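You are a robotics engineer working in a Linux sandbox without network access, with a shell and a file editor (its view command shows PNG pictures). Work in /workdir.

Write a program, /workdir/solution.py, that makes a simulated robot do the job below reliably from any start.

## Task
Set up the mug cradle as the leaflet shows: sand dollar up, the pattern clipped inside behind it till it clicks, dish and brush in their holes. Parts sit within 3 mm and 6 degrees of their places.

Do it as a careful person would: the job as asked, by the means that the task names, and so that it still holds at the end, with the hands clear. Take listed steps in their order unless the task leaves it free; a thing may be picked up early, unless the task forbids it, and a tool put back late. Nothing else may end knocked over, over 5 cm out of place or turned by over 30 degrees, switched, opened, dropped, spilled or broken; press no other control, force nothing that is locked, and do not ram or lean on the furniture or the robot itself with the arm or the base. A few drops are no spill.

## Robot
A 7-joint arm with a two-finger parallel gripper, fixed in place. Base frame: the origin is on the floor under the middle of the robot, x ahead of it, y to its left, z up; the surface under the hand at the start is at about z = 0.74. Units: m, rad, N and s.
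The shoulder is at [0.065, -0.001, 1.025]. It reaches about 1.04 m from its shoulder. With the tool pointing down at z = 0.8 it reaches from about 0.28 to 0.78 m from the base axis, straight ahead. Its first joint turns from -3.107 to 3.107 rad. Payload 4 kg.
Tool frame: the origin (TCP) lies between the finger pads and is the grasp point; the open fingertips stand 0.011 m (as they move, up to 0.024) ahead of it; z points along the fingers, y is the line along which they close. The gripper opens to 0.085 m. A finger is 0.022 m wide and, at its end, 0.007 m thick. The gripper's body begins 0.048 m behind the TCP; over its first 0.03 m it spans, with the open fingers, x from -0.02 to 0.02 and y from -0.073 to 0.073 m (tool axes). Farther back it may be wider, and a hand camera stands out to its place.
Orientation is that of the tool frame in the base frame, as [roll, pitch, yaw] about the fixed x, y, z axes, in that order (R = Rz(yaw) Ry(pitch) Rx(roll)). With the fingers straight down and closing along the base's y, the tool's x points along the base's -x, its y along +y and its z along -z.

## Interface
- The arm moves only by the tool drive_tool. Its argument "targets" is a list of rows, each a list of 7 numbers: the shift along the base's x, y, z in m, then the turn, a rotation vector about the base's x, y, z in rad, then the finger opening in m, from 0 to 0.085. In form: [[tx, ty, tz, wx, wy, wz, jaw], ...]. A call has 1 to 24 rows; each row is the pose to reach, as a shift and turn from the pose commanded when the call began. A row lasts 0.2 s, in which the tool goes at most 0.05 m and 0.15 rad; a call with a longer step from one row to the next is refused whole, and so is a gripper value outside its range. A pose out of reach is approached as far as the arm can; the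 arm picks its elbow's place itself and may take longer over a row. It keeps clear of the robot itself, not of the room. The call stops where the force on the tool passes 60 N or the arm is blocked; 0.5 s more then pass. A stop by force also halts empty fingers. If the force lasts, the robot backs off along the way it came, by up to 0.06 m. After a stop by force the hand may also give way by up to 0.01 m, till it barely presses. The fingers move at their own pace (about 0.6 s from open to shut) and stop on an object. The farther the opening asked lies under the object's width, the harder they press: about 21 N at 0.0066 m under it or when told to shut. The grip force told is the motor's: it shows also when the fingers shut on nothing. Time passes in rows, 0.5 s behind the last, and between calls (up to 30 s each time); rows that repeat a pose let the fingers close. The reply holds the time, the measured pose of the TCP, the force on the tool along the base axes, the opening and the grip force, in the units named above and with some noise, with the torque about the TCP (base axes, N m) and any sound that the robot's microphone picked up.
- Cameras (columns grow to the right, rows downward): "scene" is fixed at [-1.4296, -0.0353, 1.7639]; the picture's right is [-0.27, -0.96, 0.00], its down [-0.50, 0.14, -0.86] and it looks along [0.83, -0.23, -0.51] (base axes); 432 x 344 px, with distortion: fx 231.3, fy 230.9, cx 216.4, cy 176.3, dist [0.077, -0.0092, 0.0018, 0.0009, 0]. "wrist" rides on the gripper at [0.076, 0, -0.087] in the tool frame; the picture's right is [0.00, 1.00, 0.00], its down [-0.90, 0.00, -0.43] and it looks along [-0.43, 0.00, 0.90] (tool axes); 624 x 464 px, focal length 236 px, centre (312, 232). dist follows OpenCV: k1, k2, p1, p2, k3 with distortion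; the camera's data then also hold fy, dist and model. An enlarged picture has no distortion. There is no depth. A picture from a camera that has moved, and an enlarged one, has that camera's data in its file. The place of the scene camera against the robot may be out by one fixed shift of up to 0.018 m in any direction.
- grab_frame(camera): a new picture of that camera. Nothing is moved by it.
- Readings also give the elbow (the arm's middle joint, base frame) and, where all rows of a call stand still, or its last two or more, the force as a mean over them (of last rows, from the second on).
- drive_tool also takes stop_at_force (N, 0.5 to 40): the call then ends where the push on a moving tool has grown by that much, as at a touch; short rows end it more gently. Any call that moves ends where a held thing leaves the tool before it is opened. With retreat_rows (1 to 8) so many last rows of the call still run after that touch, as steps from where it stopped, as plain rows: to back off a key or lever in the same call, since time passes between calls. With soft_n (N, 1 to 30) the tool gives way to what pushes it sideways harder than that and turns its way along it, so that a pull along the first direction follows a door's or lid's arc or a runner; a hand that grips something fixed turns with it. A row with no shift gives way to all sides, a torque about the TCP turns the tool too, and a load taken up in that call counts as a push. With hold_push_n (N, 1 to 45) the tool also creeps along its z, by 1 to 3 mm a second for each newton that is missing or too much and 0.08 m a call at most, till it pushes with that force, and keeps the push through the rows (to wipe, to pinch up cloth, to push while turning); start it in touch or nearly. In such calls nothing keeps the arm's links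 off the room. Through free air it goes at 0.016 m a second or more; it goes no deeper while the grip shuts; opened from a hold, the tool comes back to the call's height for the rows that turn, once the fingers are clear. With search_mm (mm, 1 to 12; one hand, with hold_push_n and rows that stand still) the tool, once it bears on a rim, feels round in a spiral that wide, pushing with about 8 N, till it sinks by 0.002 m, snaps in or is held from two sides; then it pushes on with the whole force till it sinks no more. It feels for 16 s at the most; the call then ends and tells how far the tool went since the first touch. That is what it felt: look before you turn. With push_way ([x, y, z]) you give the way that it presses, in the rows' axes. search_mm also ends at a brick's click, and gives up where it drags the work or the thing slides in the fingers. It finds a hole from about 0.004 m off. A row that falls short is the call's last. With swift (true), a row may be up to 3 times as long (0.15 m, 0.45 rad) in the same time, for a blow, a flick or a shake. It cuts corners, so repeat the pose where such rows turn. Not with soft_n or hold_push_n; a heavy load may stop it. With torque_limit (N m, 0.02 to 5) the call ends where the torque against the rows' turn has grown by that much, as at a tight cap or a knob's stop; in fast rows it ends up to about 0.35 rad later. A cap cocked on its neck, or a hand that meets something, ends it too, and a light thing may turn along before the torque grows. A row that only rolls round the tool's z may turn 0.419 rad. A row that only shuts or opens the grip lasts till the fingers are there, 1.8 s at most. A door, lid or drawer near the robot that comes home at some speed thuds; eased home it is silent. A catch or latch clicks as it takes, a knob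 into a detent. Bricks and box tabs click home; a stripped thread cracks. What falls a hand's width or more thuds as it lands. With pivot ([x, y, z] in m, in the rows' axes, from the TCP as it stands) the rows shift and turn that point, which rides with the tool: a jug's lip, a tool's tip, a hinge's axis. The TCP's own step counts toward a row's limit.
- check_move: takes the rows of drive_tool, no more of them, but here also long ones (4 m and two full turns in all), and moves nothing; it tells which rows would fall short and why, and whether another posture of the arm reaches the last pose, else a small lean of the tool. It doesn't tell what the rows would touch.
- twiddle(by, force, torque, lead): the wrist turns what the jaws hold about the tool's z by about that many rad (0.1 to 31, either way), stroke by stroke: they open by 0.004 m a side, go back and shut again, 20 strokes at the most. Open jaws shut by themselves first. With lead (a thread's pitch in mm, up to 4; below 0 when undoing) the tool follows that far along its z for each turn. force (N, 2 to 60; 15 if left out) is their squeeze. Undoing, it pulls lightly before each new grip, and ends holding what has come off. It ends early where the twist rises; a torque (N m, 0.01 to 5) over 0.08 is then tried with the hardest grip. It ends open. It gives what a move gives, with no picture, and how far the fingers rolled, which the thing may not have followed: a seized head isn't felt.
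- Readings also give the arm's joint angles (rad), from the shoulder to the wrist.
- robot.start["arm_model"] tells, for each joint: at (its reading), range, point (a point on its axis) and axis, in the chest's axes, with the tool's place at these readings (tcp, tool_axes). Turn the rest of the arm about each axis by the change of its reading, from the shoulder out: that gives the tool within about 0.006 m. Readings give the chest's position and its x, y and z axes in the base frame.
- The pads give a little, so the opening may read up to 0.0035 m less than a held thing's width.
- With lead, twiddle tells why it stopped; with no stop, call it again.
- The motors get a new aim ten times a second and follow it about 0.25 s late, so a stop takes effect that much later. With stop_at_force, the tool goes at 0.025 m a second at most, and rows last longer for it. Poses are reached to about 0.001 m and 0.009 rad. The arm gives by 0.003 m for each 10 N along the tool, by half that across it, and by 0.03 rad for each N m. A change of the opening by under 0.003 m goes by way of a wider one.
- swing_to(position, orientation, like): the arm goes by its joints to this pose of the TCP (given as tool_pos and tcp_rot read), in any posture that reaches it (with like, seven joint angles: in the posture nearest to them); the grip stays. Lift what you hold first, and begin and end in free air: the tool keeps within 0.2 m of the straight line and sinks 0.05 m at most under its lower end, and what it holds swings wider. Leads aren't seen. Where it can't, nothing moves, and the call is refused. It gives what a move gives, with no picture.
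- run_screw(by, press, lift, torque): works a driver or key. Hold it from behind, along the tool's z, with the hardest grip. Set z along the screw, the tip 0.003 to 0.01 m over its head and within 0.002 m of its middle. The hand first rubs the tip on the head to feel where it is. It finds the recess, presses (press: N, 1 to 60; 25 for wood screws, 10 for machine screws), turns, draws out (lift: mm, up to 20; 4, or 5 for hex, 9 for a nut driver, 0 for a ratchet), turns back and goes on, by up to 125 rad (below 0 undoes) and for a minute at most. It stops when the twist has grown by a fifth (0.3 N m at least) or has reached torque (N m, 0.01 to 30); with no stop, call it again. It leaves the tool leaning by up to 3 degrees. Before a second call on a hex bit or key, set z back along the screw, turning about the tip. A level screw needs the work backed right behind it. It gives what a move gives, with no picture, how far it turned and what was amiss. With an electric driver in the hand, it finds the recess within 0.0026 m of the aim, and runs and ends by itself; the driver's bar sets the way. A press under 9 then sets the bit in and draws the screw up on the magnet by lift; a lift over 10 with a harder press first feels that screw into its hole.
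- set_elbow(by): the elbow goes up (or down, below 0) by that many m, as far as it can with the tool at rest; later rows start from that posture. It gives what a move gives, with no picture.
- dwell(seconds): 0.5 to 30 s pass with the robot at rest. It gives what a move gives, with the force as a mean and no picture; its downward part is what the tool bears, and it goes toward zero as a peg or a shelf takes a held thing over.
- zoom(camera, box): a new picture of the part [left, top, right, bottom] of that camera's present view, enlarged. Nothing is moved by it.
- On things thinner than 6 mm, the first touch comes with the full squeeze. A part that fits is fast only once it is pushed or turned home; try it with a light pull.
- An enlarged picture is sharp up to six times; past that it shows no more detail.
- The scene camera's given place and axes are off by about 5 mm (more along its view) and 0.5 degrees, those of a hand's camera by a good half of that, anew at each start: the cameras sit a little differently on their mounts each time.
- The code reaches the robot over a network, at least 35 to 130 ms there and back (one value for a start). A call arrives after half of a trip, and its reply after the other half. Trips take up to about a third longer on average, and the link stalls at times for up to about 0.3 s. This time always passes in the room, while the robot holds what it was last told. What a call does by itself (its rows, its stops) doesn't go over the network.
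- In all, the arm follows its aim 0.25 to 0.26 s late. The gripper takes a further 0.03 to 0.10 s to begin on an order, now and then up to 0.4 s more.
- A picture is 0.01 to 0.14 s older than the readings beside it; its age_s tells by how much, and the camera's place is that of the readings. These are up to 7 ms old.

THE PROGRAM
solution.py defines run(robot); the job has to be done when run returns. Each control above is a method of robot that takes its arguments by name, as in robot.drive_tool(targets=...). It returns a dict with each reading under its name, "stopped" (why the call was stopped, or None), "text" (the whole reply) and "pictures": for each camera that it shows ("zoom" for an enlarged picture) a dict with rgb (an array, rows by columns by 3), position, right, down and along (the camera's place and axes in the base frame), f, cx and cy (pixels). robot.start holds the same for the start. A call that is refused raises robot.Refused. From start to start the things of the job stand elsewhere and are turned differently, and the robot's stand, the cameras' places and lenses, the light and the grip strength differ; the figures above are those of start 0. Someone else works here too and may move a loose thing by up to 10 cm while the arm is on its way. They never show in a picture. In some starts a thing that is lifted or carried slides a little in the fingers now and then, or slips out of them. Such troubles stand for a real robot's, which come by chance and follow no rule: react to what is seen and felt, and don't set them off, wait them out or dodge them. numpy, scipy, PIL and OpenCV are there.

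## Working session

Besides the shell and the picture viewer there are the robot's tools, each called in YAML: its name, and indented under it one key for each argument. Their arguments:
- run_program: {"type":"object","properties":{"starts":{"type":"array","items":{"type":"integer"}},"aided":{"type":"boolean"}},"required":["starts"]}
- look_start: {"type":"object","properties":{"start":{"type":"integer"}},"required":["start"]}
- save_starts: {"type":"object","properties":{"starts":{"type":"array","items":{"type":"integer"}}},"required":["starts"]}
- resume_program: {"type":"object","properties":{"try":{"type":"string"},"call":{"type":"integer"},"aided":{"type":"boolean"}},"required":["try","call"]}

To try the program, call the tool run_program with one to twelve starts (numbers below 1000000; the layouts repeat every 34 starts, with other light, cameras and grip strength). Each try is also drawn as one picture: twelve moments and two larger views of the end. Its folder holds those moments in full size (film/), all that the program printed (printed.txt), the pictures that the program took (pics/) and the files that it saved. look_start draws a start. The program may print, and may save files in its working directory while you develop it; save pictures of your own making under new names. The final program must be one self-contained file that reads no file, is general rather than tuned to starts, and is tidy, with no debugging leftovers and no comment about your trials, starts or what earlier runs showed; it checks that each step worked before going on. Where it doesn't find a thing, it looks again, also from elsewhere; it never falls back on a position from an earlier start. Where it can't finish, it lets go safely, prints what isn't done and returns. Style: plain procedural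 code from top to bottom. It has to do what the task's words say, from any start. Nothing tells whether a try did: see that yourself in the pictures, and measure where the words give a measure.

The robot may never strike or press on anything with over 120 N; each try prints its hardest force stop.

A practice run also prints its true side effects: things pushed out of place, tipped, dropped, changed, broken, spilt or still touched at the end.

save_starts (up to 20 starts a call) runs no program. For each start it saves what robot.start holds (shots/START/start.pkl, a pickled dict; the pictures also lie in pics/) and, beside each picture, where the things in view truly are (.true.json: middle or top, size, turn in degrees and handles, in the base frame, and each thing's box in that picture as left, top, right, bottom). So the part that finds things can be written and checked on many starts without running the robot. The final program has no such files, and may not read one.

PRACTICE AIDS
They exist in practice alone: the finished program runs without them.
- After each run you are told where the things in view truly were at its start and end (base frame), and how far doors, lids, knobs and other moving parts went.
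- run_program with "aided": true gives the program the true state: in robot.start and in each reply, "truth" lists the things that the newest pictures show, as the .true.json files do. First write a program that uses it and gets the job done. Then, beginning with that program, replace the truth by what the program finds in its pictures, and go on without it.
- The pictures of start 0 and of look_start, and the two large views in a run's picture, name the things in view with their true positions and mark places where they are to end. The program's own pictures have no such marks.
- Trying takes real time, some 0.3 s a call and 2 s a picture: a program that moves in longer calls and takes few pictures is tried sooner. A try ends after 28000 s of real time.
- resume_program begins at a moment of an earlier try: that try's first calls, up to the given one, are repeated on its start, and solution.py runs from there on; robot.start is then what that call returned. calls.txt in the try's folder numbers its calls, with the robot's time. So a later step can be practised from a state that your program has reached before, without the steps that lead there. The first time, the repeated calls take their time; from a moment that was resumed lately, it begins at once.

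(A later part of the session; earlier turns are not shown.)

```bash
cd /workdir && python3 sm.py 040
```

```text
040_start100 rs2 fs2 fp2 hp2 m c p d2 b2 Fmax 4@112
      st0 pt0 st0 pt0 mug(-36.8,8.5)t83 dt0 bt0 clip(-17.0,-11.3)t83
040_start101 rs2 fs2 fp4 hp2 m c p cm <c209 v62 foot peg is out of the fin> <c209 v62 foot peg is out of the fin> <c209 v62 foot peg is out of the fin> <c209 v62 foot peg is out of the fin> <c209 v62 foot peg is out of the fin> <c209 v62 foot peg is out of the fin> <c209 v62 foot peg is out of the fin> <c209 v62 foot peg is out of the fin> <c209 v62 foot peg is out of the fin> d2 b2 Fmax 4@195
      st1 pt0 st0 pt7 mug(-38.0,9.2)t83 dt0 bt0 clip(-18.6,-11.0)t83
040_start102 rs2 fs2 fp2 hp2 m c p cm d2 b2 Fmax 4@112
      st0 pt0 st0 pt0 mug(-36.7,8.5)t83 dt0 bt0 clip(-17.3,-12.0)t83
040_start103 rs3 fs2 fp2 hp2 m m c p cm d <c256 v80 dish is not where it was> d2 b2 Fmax 4@236
      st0 pt0 st0 pt0 mug(-37.0,9.0)t83 dt0 bt0 clip(-18.0,-12.0)t83
040_start104 rs2 fs3 fp2 hp2 m m c p d2 b2 Fmax 4@122
      st0 pt0 st0 pt0 mug(-36.5,8.1)t83 dt0 bt0 clip(-17.4,-11.9)t83
040_start105 rs2 fs2 fp3 hp <c84 v22 handle peg slipped out of > hp2 m c p d2 b2 Fmax 4@143
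      st0 pt180 st0 pt0 mug(-35.7,8.3)t83 dt0 bt0 clip(-16.5,-12.4)t83
040_start106 rs2 fs7 fp1 fp <c115 v32 foot peg is not where it w> fp <c134 v40 foot peg is not where it w> fp <c153 v48 foot peg is not where it w> fp <c172 v56 foot peg is not where it w> fp <c191 v64 foot peg is not where it w> fp <c210 v72 foot peg is not where it w> fp <c229 v80 foot peg is not where it w> fp <c248 v88 foot peg is not where it w> fp <c267 v96 foot peg is not where it w> Fmax 3@86
      st0 pt0 st0 pt80 mug(29.5,237.8)t0 dt0 bt0 clip(-59.5,364.9)t6
040_start107 rs2 fs2 fp2 hp2 m m c <c223 v64 clip does not go onto the > p <c243 v71 clip did not stay on the r> <c275 v86 clip is not where it was> <c313 v104 clip is not where it was> <c359 v125 clip is nowhere in sight> <c362 v125 REFUSED swing_to it found > <c409 v146 clip is nowhere in sight> <c412 v146 REFUSED swing_to it found > <c451 v164 clip is not where it was> <c496 v185 clip is nowhere in sight> <c499 v185 REFUSED swing_to it found > <c538 v203 clip is not where it was> <c575 v221 clip is not where it was> Fmax 4@148
      st1 pt0 st0 pt0 mug(-34.6,7.5)t83 dt0 bt0 clip(126.6,-51.8)t84
```

```bash
cd /workdir && wc -l src/* && cat src/70_grips.py src/80_steps.py
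```

```text
  108 src/10_geometry.py
  115 src/20_models.py
  161 src/30_arm.py
  146 src/40_camera.py
   77 src/50_base.py
  127 src/55_outline.py
  172 src/56_spot.py
  152 src/60_travel.py
  182 src/65_survey.py
  203 src/70_grips.py
  486 src/80_steps.py
 1929 total
# ---------------------------------------------------------------- choosing a grip

def pinch(kind, point, approach, closing):
    """The tool's pose with the middle of its pads on a point of a part."""
    return frame(point - approach * (fingertip(WIDTHS[kind]) - 0.0185), approach, np.cross(closing, approach))


def rim_grip(angle, slant, flip):
    """Pinches the mug's wall at that angle from the handle, leaning along the rim."""
    outward = heading(angle)
    along, up = np.cross(outward, Z), Z * np.cos(TAPER) + outward * np.sin(TAPER)
    point = (outward * RIM_RADIUS + Z * MUG_HEIGHT + along * 6.5 * MM * np.sin(slant)
             - up * 11 * MM * (np.cos(slant) - abs(np.sin(slant))))
    return frame(point, -up * np.cos(slant) - along * np.sin(slant), flip * (up * np.sin(slant) - along * np.cos(slant)))


def corner_grips(cost, corner, down, ahead, slant, width, opening):
    """Both grips whose pads reach down to a point with one corner, the hand leaning by the slant towards ahead."""
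    approach, across = down * np.cos(slant) + ahead * np.sin(slant), ahead * np.cos(slant) - down * np.sin(slant)
    point = corner + across * 0.011 - approach * fingertip(width)
    return [Grip(cost + 0.8 * (flip < 0), frame(point, approach, flip * across), width, opening) for flip in (1, -1)]


def spare_grips(kind):
    """Grips for a part that has fallen over: a saddle across a horn, a rod with the pads' corners or by its ends."""
    found, width = [], WIDTHS[kind]
    for slant in np.arange(0, 61, 15) * DEG:
        cost = 3 + 4 * (slant - 0.7) ** 2
        for side in (-1, 1) if kind == "saddle" else ():
            corner = np.array([-3.7, (61.5 - 7 * slant) * side, 33.25]) * MM
            found += corner_grips(cost, corner, -X, -side * Y, slant, 0.0665, WIDE)
            for tilt, point in ((slant + 30 * DEG, (0, 0.052 * side, 0.058)), (slant + 105 * DEG, (0, 0.045 * side, 0.015))):
                pose = pinch(kind, np.array(point), -Z * np.cos(tilt) - side * Y * np.sin(tilt), X)
                found.append(Grip(3 + slant, pose, width, OPENINGS[kind]))
        for rank, height in enumerate((0.068, 0.055, 0.041)) if kind in RODS else ():
            for tight, play in enumerate((0.018, 0.008)):
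                corner = Y * (width / 2 - 2.3 * MM) + Z * height
                found += corner_grips(cost + 0.4 * rank + tight, corner, Y, -Z, slant, width, width + play)
        for lag in (11, 6) if kind == "peg" and slant < 1 else ():
            found += corner_grips(6, np.array([15 * slant - lag, 5.7, 41.3]) * MM, Y, X, slant, 0.0826, WIDE)
    return found


@cache
def grips(kind):
    """The ways to hold a part, with the tool's pose in the part's frame, the best first."""
    found, jaws = spare_grips(kind), (WIDTHS[kind], OPENINGS[kind])
    if kind == "mug":
        for angle, way, cost in ((170, 1, 0), (185, 1, 0.1), (155, 1, 0.1), (200, 1, 0.4), (30, -1, 0.6)):
            for slant in range(20, 71, 5):
                found += [Grip(cost + ((slant - 40) / 20) ** 2 + 0.5 * (flip < 0), rim_grip(angle * DEG, way * slant * DEG, flip), *jaws)
                          for flip in (1, -1)]
    elif kind == "clipped mug":
        found += [grip._replace(pose=CLIP_SEAT @ grip.pose) for grip in grips("clip")]
    elif kind == "clip":
        face = box((0,), np.linspace(-6, 6, 13), np.linspace(2, 16, 15)) * MM
        for corner in (-9, -6, -3, 0, 3):
            for slant in (0, 10, 20, 30, 40, 50, 55, 60, 64, 68, 72, 76):
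                for grip in corner_grips(((slant - 40) / 30) ** 2, np.array([0, corner, 2.5]) * MM, -Z, Y, slant * DEG, *jaws):
                    x, _, z = apply(inverse(grip.pose), face).T
                    missed = np.mean((abs(x) > 0.011) | (z > fingertip(grip.width)))
                    found.append(grip._replace(cost=grip.cost + 2 * missed))
    else:
        for tilt in np.arange(-45, 46, 15) * DEG:
            approach = -Z * np.cos(tilt) + Y * np.sin(tilt)
            low = 0.0185 * np.cos(tilt) + 0.011 * abs(np.sin(tilt))
            points = {"saddle": [(0, -0.03, 0.04), (0, 0.03, 0.04)], "peg": [(0, 0, 0.0645)],
                      "brush": [(0, 0, 0.099)], "dish": [(0, 0, 0.0125 + low) - approach * Y * 0.0145]}[kind]
            cost = 1.5 * tilt ** 2 + (0.6 if kind == "peg" else -0.2) * tilt
            found += [Grip(cost + 0.9 * rank, pinch(kind, np.array(point), approach, X), *jaws) for rank, point in enumerate(points)]
    return sorted(found, key=lambda grip: grip.cost)


def pushes():
    """The ways to set the shut fingertips on the upper edge of the clip's block, like grips."""
    found, jaws = [], (WIDTHS["clip"], OPENINGS["clip"])
    for slant in np.arange(40, 77, 4) * DEG:
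        approach, across = Y * np.sin(slant) - Z * np.cos(slant), Y * np.cos(slant) + Z * np.sin(slant)
        point = np.array([0, -7, 17.6]) * MM - approach * fingertip(0)
        found += [Grip(((slant - 56 * DEG) / 0.35) ** 2 + 0.5 * (flip < 0), frame(point, approach, flip * across), *jaws)
                  for flip in (1, -1)]
    return sorted(found, key=lambda push: push.cost)


def likenesses(kind, pose):
    """The poses in which a part is the same as in the given one."""
    ends = [pose] + [pose @ REVERSED["peg"]] * bool(kind == "peg" and pose[2, 2] < 0.5)
    return [end @ turn(Z * 2 * np.pi * k / SYMMETRY[kind]) for end in ends for k in range(SYMMETRY[kind])]


def way_out(kind, pose, tool):
    """Poses that take the open hand off a part: first out of its grip, then up over the part."""
    if kind in (*MUGS, "clip"):
        first, rise = pose[:3, 2] * 0.03, 0.04
    else:
        first, rise = Z * 0.03, max(0.04, apply(pose, np.vstack(SHAPES[kind]))[:, 2].max() - tool[2, 3] + 0.022)
    return [eased(shift(first) @ tool), eased(shift(first + Z * rise) @ tool)]


def way_in(kind, seat, tool):
    """Poses at which the hand stops for a look on its way to a seat with a part, the last one first."""
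    stops = (seat[:3, 2] * 0.017, seat[:3, 2] * 0.08) if kind == "clip" else (Z * 0.017, Z * 0.07)
    return [eased(shift(stop) @ tool) for stop in stops]


def surroundings(name):
    return np.vstack([obstacles([name, *state["lost"]]), state["boards"]])


def passages(tools, opening, cloud, room=np.inf):
    """The ways for the arm to take the hand through the poses: the cost, and the posture at the last one."""
    room, found = min([room] + [clearance(tool, opening, cloud, True) for tool in tools]), []
    misses = sum(gap(tools[0], missed) @ np.array([1, 0.05]) < 0.035 for missed in state["misses"])
    for joints in postures(tools[0]) if room > 4 * MM else []:
        cost = 0.005 / room + (0.0055 / room) ** 4 + strain(joints) + (0.3 / joints[3]) ** 6 + 1.5 * misses
        for tool in tools[1:]:
            joints = joints if joints is None else solve_joints(tool, joints)
        if joints is not None:
            found.append((cost, joints))
    return found


def reach_options(kind, pose, grip, cloud, placing=False):
    """The ways for the hand to have a grip on a part and to come and go: cost, the part's pose, the posture over it."""
    options = []
    for twin in likenesses(kind, pose):
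        tool = twin @ grip.pose
        room = clearance(tool, grip.width, cloud, True) if tool[2, 2] < 0.15 else 0
        if room > 4 * MM:
            tools = [tool] + way_out(kind, twin, tool) + way_in(kind, twin, tool) * placing
            options += [(cost, twin, joints) for cost, joints in passages(tools, grip.opening, cloud, room)]
    return options


def plan(name, pose, seat, choices):
    """The easiest of the grips that takes a part from a pose to a seat, with the postures over both."""
    kind, cloud, best = KINDS[name], surroundings(name), {"cost": np.inf}
    for grip in choices:
        if grip.cost + 0.5 > best["cost"]:
            break
        picks = reach_options(kind, pose, grip, cloud)
        places = picks and reach_options(kind, seat, grip, cloud, True)
        for pick_cost, start, start_joints in picks:
            for place_cost, end, end_joints in places:
                total = grip.cost + pick_cost + place_cost + effort(start_joints, state["joints"]) + effort(end_joints, start_joints)
                if total < best["cost"]:
                    best = {"cost": total, "grip": grip, "start": start, "start joints": start_joints,
                            "end": inverse(state["base"]) @ end, "end joints": end_joints, "stopover": False}
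    return best


def plan_stopover(name, seat, place):
    """The easiest way to set a part down at a place so that a new grip takes it from there to its seat."""
    kind, cloud, best = KINDS[name], obstacles([name]), {"cost": np.inf}
    for degrees in range(0, 180 if kind == "peg" else 360, 30):
        rest = shift(place) @ turn(Z * degrees * DEG) @ STOPOVERS.get(kind, np.eye(4))
        if depth_outside(body(kind), apply(inverse(rest), cloud)).min() > 8 * MM:
            onward = plan(name, rest, seat, grips(kind))["cost"]
            way = plan(name, state["seen"][name], rest, grips(kind)) if onward < best["cost"] else best
            if way["cost"] + onward < best["cost"]:
                best = {**way, "cost": way["cost"] + onward, "stopover": True}
    return best


def awkwardness(kind, pose, cloud, limit):
    """The cost of the easiest grip on a part in a pose, up to a limit."""
    for grip in grips(kind):
        if grip.cost + 0.5 < limit:
            limit = min([limit] + [grip.cost + option[0] for option in reach_options(kind, pose, grip, cloud)])
    return limit


def plan_slide(name):
    """How a fingertip can slide a fallen part to where it is easier to grip: tool pose, shift and posture, or None."""
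    kind, pose, cloud = KINDS[name], state["seen"][name], surroundings(name)
    spots = apply(pose, [(0, y, 0.022) for y in (-0.038, 0.038)] if kind == "saddle" else [Z * 0.025, Z * 0.06])
    outward = heading(bearing(pose[:3, 3] - state["shoulder"]))
    touches = [frame(spot + Z * WIDTHS[kind] / 2, outward * lean - Z, outward) @ turn(Z * roll) @ shift(-Z * fingertip(0))
               for spot in spots for lean in (0, 0.5) for roll in (0, -1.5, 1.5)]
    limit, best = awkwardness(kind, pose, cloud, 40) - 2, None
    for step in [length * heading(degrees * DEG) for length in (0.035, 0.065) for degrees in range(0, 360, 30)]:
        sunk = min(depth_outside(body(kind), apply(inverse(shift(step * k / 3) @ pose), cloud)).min() for k in (1, 2, 3))
        if limit < 5 or sunk < -2.5 * MM:
            continue
        cost = awkwardness(kind, shift(step) @ pose, cloud, limit) + 20 * np.linalg.norm(step)
        for touch in touches if cost < limit else []:
            for reach, joints in passages([shift(way) @ touch for way in (0, step, step + Z * 0.05, Z * 0.07)], 0, cloud):
                if cost + reach < limit:
                    limit, best = cost + reach, (touch, step, joints)
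    return best


def choose_way(name, seat):
    """A way to bring a part to its seat, or else to a stopover."""
    way = plan(name, state["seen"][name], seat, grips(KINDS[name]))
    for place in [*state["cleared"], *apply(state["base"], FREE_PLACES)]:
        if way["cost"] > 25 and name != "clip":
            way = min(way, plan_stopover(name, seat, place), key=lambda found: found["cost"])
    if way["cost"] == np.inf:
        raise Trouble(f"the {name} cannot be gripped as it lies")
    return way


# ---------------------------------------------------------------- picking and placing

def fit_resting(views, name, pose):
    """Fits a part that rests about at a pose; a mug on the saddles can only slide along them and roll."""
    kind = KINDS[name]
    views = [uncovered(view, [name, "clip stand", *(("mug", "clip") if name in ("mug", "clip") else ())]) for view in views]
    if on_saddles(name):
        return fit_part(views, kind, pose, (0.6, 0.3, 4, 0.3, 0.3, 3), pose)
    spin = 3 if kind not in MUGS and (SYMMETRY[kind] <= 2 or pose[2, 2] < 0.7) else 0
    return fit_part(views, kind, pose, (3, 3, 0, 0, 0, spin), shift(apply(pose, marks(kind)[0].mean(0))))


def look_at_part(robot, name, pose):
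    """The corrected pose of a resting part, or None where it is not seen there."""
    fitted, share = fit_resting([snap(robot, part_corners(name, pose))], name, pose)
    dbg("look at", name, inverse(pose) @ fitted, share)
    return fitted if share > 0.4 and gap(pose, fitted)[0] < (0.012 if share > 0.7 else 0.006) else None


def come_over(robot, tool, joints):
    """Travels to a pose in a posture like the given one."""
    tool = eased(tool)
    joints = solve_joints(tool, joints)
    if joints is not None:
        travel(robot, tool, joints)
        raise_elbow(robot)
    if gap(state["tool"], tool) @ np.array([1, 0.1]) > 0.01:
        raise Trouble("the place is out of reach")


def back_off(robot, kind, pose):
    start = state["aim"]
    first, second = way_out(kind, pose, start)
    drive(robot, line(start, first, 0.008) + line(first, second, 0.02) + [second] * 2)


def close_in(robot, name, pose, grip):
    """Brings the open fingers round a part and shuts them; gives the part's pose, or None where that fails."""
    arrive(robot, way_out(KINDS[name], pose, pose @ grip.pose)[0], 0.015)
    if grip.opening - grip.width < 0.015:
        pose = look_at_part(robot, name, pose)
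    if pose is None or (feel(robot, true_aim(pose @ grip.pose)) and gap(state["tool"], pose @ grip.pose)[0] > 3 * MM):
        return None
    if KINDS[name] not in RODS or not upright(pose):
        pose = look_at_part(robot, name, pose)
    if pose is not None:
        move(robot, true_aim(pose @ grip.pose))
        set_jaw(robot, 0)
        dbg("gripped", state["opening"], state["force"])
        if abs(state["opening"] - grip.width + MM) < 3 * MM:
            return pose
        set_jaw(robot, grip.opening)
    return None


def take(robot, name, way):
    """Takes hold of a part, checking by sight and by touch that it is where it was."""
    kind, pose, grip = KINDS[name], way["start"], way["grip"]
    state["jaw"] = grip.opening
    state["misses"].append(pose @ grip.pose)
    come_over(robot, way_out(kind, pose, pose @ grip.pose)[1], way["start joints"])
    seen = look_at_part(robot, name, pose)
    if seen is not None:
        seen = close_in(robot, name, seen, grip)
        if seen is None:
            back_off(robot, kind, pose)
    if seen is None:
        state["lost"].add(name)
        raise Trouble(f"the {name} is not where it was")
    held = inverse(state["tool"]) @ seen
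    state.update(held=name, way=way, grip=shift(-Y * (held @ grip.pose)[1, 3]) @ held, origin=seen, boards=np.zeros((0, 3)))
    del state["seen"][name], state["misses"][-1]


def look_in_hand(robot):
< truncated lines 292-345 >
... 9 * MM, 0.25 * MM)
    belief = (1 + (offsets @ across / (2.2 * MM)) ** 2) ** -1.5 * (1 + (offsets @ aside / (1.1 * MM)) ** 2) ** -2.5
    offset, start, heights = aside * 5 * MM, 0.045, []
    for _ in range(32):
        stop = offset + lower(robot, shift(offset) @ seat, start, 4)
        dbg("   tap", np.array([stop @ across, stop @ aside, stop[2]]) * 1e3, state["force"])
        if stop[2] < HOLE_DEPTH / 2:
            state["grip"] = inverse(state["tool"]) @ seat
            return
        if KINDS[state["held"]] in RODS and stop[2] < 6.3 * MM:
            break
        state["grip"] = shift(-state["tool"][2, :3] * max(stop[2] - HOLE_DEPTH, 0)) @ state["grip"]
        heights.append(state["tool"][2, 3])
        distance = np.linalg.norm((offsets - stop)[..., :2], axis=2) / MM
        if KINDS[state["held"]] == "peg":
            dip = (max(np.median(heights), heights[0] - 0.3 * MM) - heights[-1]) / MM
            belief *= 0.1 + np.exp(-((dip - np.clip(2.3 - distance, 0, 1.8)) / 0.7) ** 2)
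        belief *= 1 - 0.95 * np.exp(-(distance / 0.9) ** 2)
        offset, start = offsets.reshape(-1, 3)[np.argmax(cv2.GaussianBlur(belief, (0, 0), 2.5))], HOLE_DEPTH + 3 * MM
    raise Trouble(f"the {state['held']} does not go into its hole")


def hover(robot, pose, heights):
    """Holds the part over a pose at one height after another, going by how it is seen to sit in the fingers."""
    for height in heights:
        look_in_hand(robot)
        arrive(robot, eased(shift(Z * height) @ pose @ inverse(state["grip"])), 0.008)
    look_in_hand(robot)


def set_down(robot, pose, force):
    """Lowers the held part till it bears in the given pose."""
    hover(robot, pose, (0.016, 0.012))
    stop = lower(robot, pose, 0.008, force)
    dbg("   set down", stop @ state["base"][:3, :3] * 1e3, state["force"])
    if stop[2] > 8 * MM:
        raise Trouble(f"the {state['held']} does not come down into its place")
    state["grip"] = inverse(state["tool"]) @ pose


def release(robot):
    name, pose = state["held"], state["tool"] @ state["grip"]
    state["held"], state["seen"][name] = None, pose
    set_jaw(robot, min(state["opening"] + (0.01 if name == "mug" else 0.02), WIDE))
    back_off(robot, KINDS[name], pose)


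def push_clip(robot, seat, grip, first, limit):
    """Pushes the clip along the mug till it clicks or the force is at the limit; gives how hard it bore down.

    It bears down twice as hard as it pushes, or the mug would slide. The first stroke is that many mm long.
    """
    def at(down, depth):
        return seat @ shift(np.array([0, down, -depth]) * MM) @ grip

    down, depth = first + 1, first - 1
    while True:
        drive(robot, line(state["aim"], at(down, depth), 0.0031) + [at(down, depth)] * 3)
        _, bearing_down, pushing = state["force"] @ seat[:3, :3] * [1, -1, 1]
        dbg("   push", depth, down, bearing_down, pushing, apply(inverse(seat), (state["tool"] @ inverse(grip))[:3, 3]) * 1e3)
        if state["clicked"] or max(pushing, bearing_down / 2 - 1.5, depth - 6) > limit or down > 8 + bearing_down:
            break
        share = np.clip(0.4 + (2 * pushing - bearing_down) / 9, 0.1, 0.9)
        down, depth = down + 3 * share, depth + 3 * (1 - share)
    move(robot, at(-1, depth - 0.6 * pushing), 0.0025)
    return bearing_down


def look_at_mug(robot):
    mug = look_at_part(robot, "mug", state["seen"]["mug"])
    if mug is None:
        state["lost"].add("mug")
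        raise Trouble("the mug is not where it was")
    state["seen"]["mug"] = mug


def hang_clip(robot):
    """Slides the card into the mug until the clip's leg is felt to bear on the outside of the wall."""
    for _ in range(3):
        look_in_hand(robot)
        for stop, low in ((1, 5 * MM), (0, 0)):
            look_at_mug(robot)
            seat = seat_of("clip")
            arrive(robot, way_in("clip", seat, seat @ shift(Y * low) @ CLIP_ENTRY @ inverse(state["grip"]))[stop], 0.01)
        look_in_hand(robot)
        grip = inverse(state["grip"])
        move(robot, seat @ shift(Z * 3 * MM) @ CLIP_ENTRY @ grip, 0.002)
        if push_clip(robot, seat, grip, 0.5, 3) > 3:
            return
        for stop, step in zip(way_in("clip", seat, seat @ CLIP_ENTRY @ grip), (0.003, 0.008)):
            arrive(robot, stop, step)
    raise Trouble("the clip does not go onto the rim")


def click_clip(robot):
    """Pushes the hanging clip home with the shut fingertips, which also pushes the mug back a little."""
    seat = seat_of("clip")
    way = plan("clip", seat, seat, pushes())
    if way["cost"] == np.inf:
        raise Trouble("the clip is out of the fingertips' reach")
    push = way["grip"].pose
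    dbg("PLAN push", way["cost"], push, way["start joints"])
    come_over(robot, way_out("clip", seat, seat @ push)[1], way["start joints"])
    look_at_mug(robot)
    seat = seat_of("clip")
    if look_at_part(robot, "clip", seat) is None:
        state["lost"].add("clip")
        raise Trouble("the clip did not stay on the rim")
    state["jaw"] = 0
    ready = seat @ push @ shift(-Z * 0.012)
    arrive(robot, ready)
    move(robot, ready @ shift(Z * 0.009), 0.003)
    push_clip(robot, seat, push, 8, 16)
    move(robot, ready, 0.003)
    state["jaw"] = OPENINGS["clip"]
    back_off(robot, "clip", seat)
    state["seen"]["mug"] = state["seen"]["mug"] @ shift(-Z * 3 * MM)
    look_at_mug(robot)
    state["seen"]["clip"] = seat_of("clip")
    if not state["clicked"]:
        raise Trouble("the clip does not click")


# ---------------------------------------------------------------- checking the work

def seat_of(name):
    return state["seen"]["mug"] @ CLIP_SEAT if name == "clip" else state["base"] @ SEATS[name]


def nearest_seat(name, pose):
    return min(likenesses(KINDS[name], seat_of(name)), key=lambda twin: gap(twin, pose)[1])


def near_seat(name, distance, angle):
    """Whether a part was last seen that near, in mm and degrees, to its place."""
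    if name in state["lost"] or name not in state["seen"]:
        return False
    kind, pose = KINDS[name], state["seen"][name]
    seat = nearest_seat(name, pose)
    turned = gap(seat, pose)[1] if SYMMETRY[kind] <= 2 else angle_between(seat[:3, 2], pose[:3, 2])
    return np.linalg.norm(apply(pose - seat, middle_of(kind))) < distance * MM and turned < angle * DEG


def on_saddles(name):
    return name in MUGS and near_seat(name, 20, 15)


def mug_in_cradle():
    return any(map(on_saddles, MUGS))


def done(name):
    """Whether a step is done, in its first tries with a margin.

    Saddles that lean under the mug are righted by bedding it anew; pegs that it has pushed over wait for that.
    """
    distance, angle = (2, 3.7) if state["tries"][name] < 3 else (2.9, 5.5)
    if name == "mug":
        return near_seat(name, distance + 0.6, angle) or (on_saddles(name) and near_seat("clip", 8, 15))
    if name == "clipped mug":
        return near_seat(name, distance - 0.2, angle) and all(near_seat(saddle, distance + 0.4, angle) for saddle in PARTS[:2])
    if name in PARTS[:4] and mug_in_cradle() and (KINDS[name] == "saddle" or not done("clipped mug")):
        return True
    return name != "clip" and near_seat(name, distance, angle)


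def steps():
    """The leaflet's steps; mug and clip count as one thing for as long as the clip is fast."""
    seen, lost = state["seen"], state["lost"]
    old, new = MUGS if state["clicked"] else MUGS[::-1]
    if old in seen:
        seen[new] = seen.pop(old)
        seen["clip"] = seen[new] @ CLIP_SEAT
        if old in lost:
            lost ^= {old, new}
    if not state["clicked"]:
        return PARTS
    seen.pop("clip", None)
    return [*PARTS[:4], "clipped mug", *PARTS[6:]]


def fit_in_hole(views, name):
    """Fits a part that stands in its hole, where saddles and pegs may lean a little."""
    kind, seat = KINDS[name], seat_of(name)
    views = [uncovered(view, [name]) for view in views]
    guesses = [seat] + [seat @ turn(axis * 5 * DEG) for axis in {"saddle": (Y, -Y), "peg": (X, -X, Y, -Y)}.get(kind, ())]
    spread = (0.5, 0.5, 1, *{"saddle": (1, 3, 1), "peg": (3, 3, 0), "dish": (1, 1, 0), "brush": (0.2, 0.2, 0)}[kind])
    return max((fit_part(views, kind, guess, spread, seat) for guess in guesses), key=lambda fit: fit[1])


def inspect(robot):
    """Measures from three sides how the parts sit on the base; one that the mug hides stays as it was last seen."""
    names = [name for name in steps() if name != "clip" and near_seat(name, 20, 15)]
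    hidden = PARTS[:4] * mug_in_cradle()
    for _ in range(3):
        middle = apply(state["base"], [-0.08, 0, 0.04])
        views = look_round(robot, middle, 0.3, np.vstack([base_corners()] + [part_corners(name, seat_of(name)) for name in names]))
        if track_base(views):
            break
        find_base(robot)
    for name in names:
        pose, share = fit_resting(views, name, state["seen"][name]) if name in MUGS else fit_in_hole(views, name)
        dbg("inspect", name, inverse(seat_of(name)) @ pose, share)
        if share > (0.48 if name in hidden else 0.4):
            state["seen"][name] = pose
        elif name not in hidden:
            state["lost"].add(name)


def slide(robot, name, touch, step, joints):
    """Sets the shut fingertips on a fallen part and draws it along."""
    dbg("SLIDE", touch, step * 1e3)
    state["jaw"] = 0
    come_over(robot, shift(Z * 0.07) @ touch, joints)
    arrive(robot, shift(Z * 0.014) @ touch, 0.012)
    if feel(robot, shift(-Z * 0.005) @ touch, 2.5, 0.0017):
        move(robot, shift(-Z * 2.3 * MM) @ state["aim"])
        dbg("  pressing", state["force"])
        feel(robot, shift(step) @ state["aim"], 12)
        dbg("  slid", state["force"])
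        state["seen"][name] = shift(step) @ state["seen"][name]
    lift(robot)
    study(robot, name)


def fetch(robot, name):
    """Takes hold of a part with a grip that suits the place where it is to go."""
    if not near_seat(name, 20, 15) and (name in ("mug", "clip", "brush") or not upright(state["seen"][name])):
        study(robot, name)
        if name == "clip":
            note_clip_stand()
        elif name == "mug":
            state["cleared"].append(state["seen"][name][:3, 3])
        elif KINDS[name] in ("saddle", "peg", "brush") and not upright(state["seen"][name]) and (way := plan_slide(name)):
            slide(robot, name, *way)
    way = choose_way(name, seat_of(name))
    dbg("PLAN", name, way["stopover"], way["cost"], way["grip"].pose, way["start joints"], way["end joints"])
    take(robot, name, way)


def straighten(robot, name):
    """Pushes a peg that leans in its hole upright with the side of the shut fingers."""
    lean = unit(state["seen"][name][:3, 2] * [1, 1, 0])
    tip, ways = apply(seat_of(name), Z * 0.072) + lean * 0.0185, []
    for slant in (0, 0.1, 0.2, 0.4):
        for flip in (1, -1):
            end = frame(tip, heading(bearing(tip - state["shoulder"])) * slant - Z, flip * lean) @ shift(-Z * fingertip(0))
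            tools = [shift(way) @ end for way in (0, lean * 0.018, lean * 0.018 + Z * 0.07)]
            ways += [(cost, joints, tools) for cost, joints in passages(tools, 0, obstacles([name]))]
    if not ways:
        raise Trouble(f"the {name} is out of the fingertips' reach")
    cost, joints, (end, beside, over) = min(ways, key=lambda way: way[0])
    dbg("PLAN straighten", cost, lean)
    state["jaw"] = 0
    come_over(robot, over, joints)
    arrive(robot, beside, 0.012)
    feel(robot, true_aim(end), 4, 0.002)
    drive(robot, line(state["aim"], beside, 0.005) + line(beside, over, 0.02))
    state["seen"][name] = seat_of(name)


def deliver(robot, name):
    """Brings the held part to its place and lets it go."""
    way = state["way"]
    if name in MUGS and gap(state["tool"] @ state["grip"], seat_of(name))[0] < 0.03:
        arrive(robot, shift(Z * 0.014) @ state["aim"], 0.004)
    else:
        carry(robot, way)
    end = state["base"] @ way["end"]
    if way["stopover"]:
        set_down(robot, end, 2.5)
    elif name == "clip":
        hang_clip(robot)
    elif name in MUGS:
        set_down(robot, end, 6 if name == "mug" else 3)
    else:
        if KINDS[name] == "saddle" and not upright(state["origin"]):
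            hover(robot, end, (0.04, 0.03))
        insert(robot, end)
    release(robot)


def install(robot, name):
    """One try at a step of the leaflet."""
    if name in state["lost"]:
        find(robot, name)
    if KINDS[name] == "peg" and mug_in_cradle() and near_seat(name, 8, 15):
        straighten(robot, name)
    elif not done(name) and not (name == "clip" and near_seat(name, 8, 15)):
        if not state["held"]:
            fetch(robot, name)
        deliver(robot, name)
        if state["way"]["stopover"]:
            return
    if name == "clip":
        click_clip(robot)
    glance = name == "dish" or (name in PARTS[:3] and not near_seat("handle peg", 8, 15))
    if not glance or look_at_part(robot, name, state["seen"][name]) is None:
        inspect(robot)


def put_back(robot):
    """Sets the held part down where it was taken from."""
    origin = state["origin"]
    lift(robot)
    come_over(robot, shift(Z * 0.08) @ origin @ inverse(state["grip"]), state["way"]["start joints"])
    if state["held"] == "clip":
        hover(robot, origin @ shift(Y * 8 * MM), (0.075, 0.016))
    if upright(origin) and state["held"] in HOLES and 3 * MM < origin[2, 3] - state["table"] < 14 * MM:
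        insert(robot, origin)
    else:
        set_down(robot, origin, 3)
    release(robot)


def let_go(robot):
    """Leaves the hand empty and clear of the work."""
    if state["held"]:
        feel(robot, shift(-Z * 0.3) @ state["aim"], 3)
        release(robot)
    lift(robot)


def attempt(robot, action, *arguments):
    """Runs an action and tells whether it went through."""
    try:
        action(robot, *arguments)
    except (Trouble, robot.Refused) as trouble:
        dbg("TROUBLE", trouble)
        print(f"Trouble: {trouble}.")
        return False
    return True


def open_steps():
    return [name for name in steps() if not done(name)]


def next_step():
    """The first open step, passing over those that are nearly right and have had all their tries."""
    names = [name for name in open_steps() if state["tries"][name] < MOST_TRIES or not near_seat(name, 6, 10)]
    name = state["held"] or next(iter(names), None)
    return name if name and state["tries"][name] < MOST_TRIES else None


def run(robot):
    begin(robot)
    if any(attempt(robot, survey) for _ in range(3)):
        for name in sorted(state["lost"]):
            attempt(robot, find, name)
        while name := next_step():
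            state["tries"][name] += 1
            if not attempt(robot, install, name) and state["held"] and state["tries"][name] % 2 == 0:
                attempt(robot, put_back)
    attempt(robot, let_go)
    print(f"Not done: {', '.join(open_steps())}." if open_steps() else "The cradle is set up.")
```

```bash
cd /workdir && sed -n 68,150p src/80_steps.py
```

```text
        state["lost"].add(name)
        raise Trouble(f"the {name} is not where it was")
    held = inverse(state["tool"]) @ seen
    state.update(held=name, way=way, grip=shift(-Y * (held @ grip.pose)[1, 3]) @ held, origin=seen, boards=np.zeros((0, 3)))
    del state["seen"][name], state["misses"][-1]


def look_in_hand(robot):
    """Corrects the place of the held part between the fingers, where it may have slid or sagged; a rod does not show that."""
    name, tool = state["held"], state["tool"]
    if KINDS[name] in RODS:
        return
    pose = tool @ state["grip"]
    view = snap(robot, part_corners(name, pose, 0.02))
    if name in (*MUGS, "clip"):
        spread = (4, 0.3, 4, 0.3, 3, 0.3) if name == "clip" else (3, 1, 3, 2, 4, 2)
        guesses = [shift(-Z * drop * MM) @ pose for drop in (0, 6, 12)]
    else:
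        spread = (3, 0.2, 3, 0.5, 8, 0.5)
        guesses = [tool @ turn(Y * sag * DEG) @ state["grip"] for sag in (0, -8, 8, -20, 20)]
    fits = [fit_part([view], KINDS[name], guess, spread, tool) for guess in guesses]
    fitted, share = max(fits, key=lambda fit: fit[1] - 15 * gap(fit[0], pose)[0] * (name in (*MUGS, "clip")))
    dbg("in hand", inverse(pose) @ fitted, share)
    if share > 0.4:
        state["grip"] = inverse(tool) @ fitted


def lift(robot):
    low, high = shift(Z * 0.016) @ state["aim"], eased(shift(Z * 0.07) @ state["aim"])
    drive(robot, line(state["aim"], low, 0.004) + line(low, high, 0.018))


def carry(robot, way):
    """Takes the held part to its first stop over the seat, following the base if that has been moved."""
    lift(robot)
    for _ in range(3):
        seat = state["base"] @ way["end"]
        come_over(robot, way_in(KINDS[state["held"]], seat, seat @ inverse(state["grip"]))[1], way["end joints"])
        if not over_base(seat) or track_base([snap(robot, base_corners())]):
            return
        find_base(robot)
    raise Trouble("the cradle base does not stay in its place")


def lower(robot, pose, start, force):
    """Lowers the held part from that high over a pose until it bears; gives where it stopped, from the pose."""
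    tool = pose @ inverse(state["grip"])
    move(robot, true_aim(eased(shift(Z * start) @ tool)), 0.004)
    feel(robot, true_aim(eased(shift(Z * (start - MM)) @ tool)), force)
    feel(robot, true_aim(shift(-Z * 0.005) @ tool), force, 0.0017)
    return (state["tool"] @ state["grip"] - pose)[:3, 3]


def insert(robot, seat):
    """Feels the held part into its hole, trying after each touch on the rim where the hole is then likeliest.

    The first touch is beside the hole: it levels the part and tells how far it has slid down in the fingers.
    Where a peg touches lower than before, its chamfer has dipped into the hole close by.
    """
    across = unit(np.cross(state["tool"][:3, 1], Z))
    aside = np.cross(Z, across)
    offsets = level_grid(np.zeros(3), 9 * MM, 0.25 * MM)
    belief = (1 + (offsets @ across / (2.2 * MM)) ** 2) ** -1.5 * (1 + (offsets @ aside / (1.1 * MM)) ** 2) ** -2.5
    offset, start, heights = aside * 5 * MM, 0.045, []
    for _ in range(32):
        stop = offset + lower(robot, shift(offset) @ seat, start, 4)
        dbg("   tap", np.array([stop @ across, stop @ aside, stop[2]]) * 1e3, state["force"])
        if stop[2] < HOLE_DEPTH / 2:
            state["grip"] = inverse(state["tool"]) @ seat
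            return
        if KINDS[state["held"]] in RODS and stop[2] < 6.3 * MM:
            break
        state["grip"] = shift(-state["tool"][2, :3] * max(stop[2] - HOLE_DEPTH, 0)) @ state["grip"]
        heights.append(state["tool"][2, 3])
        distance = np.linalg.norm((offsets - stop)[..., :2], axis=2) / MM
        if KINDS[state["held"]] == "peg":
            dip = (max(np.median(heights), heights[0] - 0.3 * MM) - heights[-1]) / MM
            belief *= 0.1 + np.exp(-((dip - np.clip(2.3 - distance, 0, 1.8)) / 0.7) ** 2)
        belief *= 1 - 0.95 * np.exp(-(distance / 0.9) ** 2)
        offset, start = offsets.reshape(-1, 3)[np.argmax(cv2.GaussianBlur(belief, (0, 0), 2.5))], HOLE_DEPTH + 3 * MM
    raise Trouble(f"the {state['held']} does not go into its hole")
```

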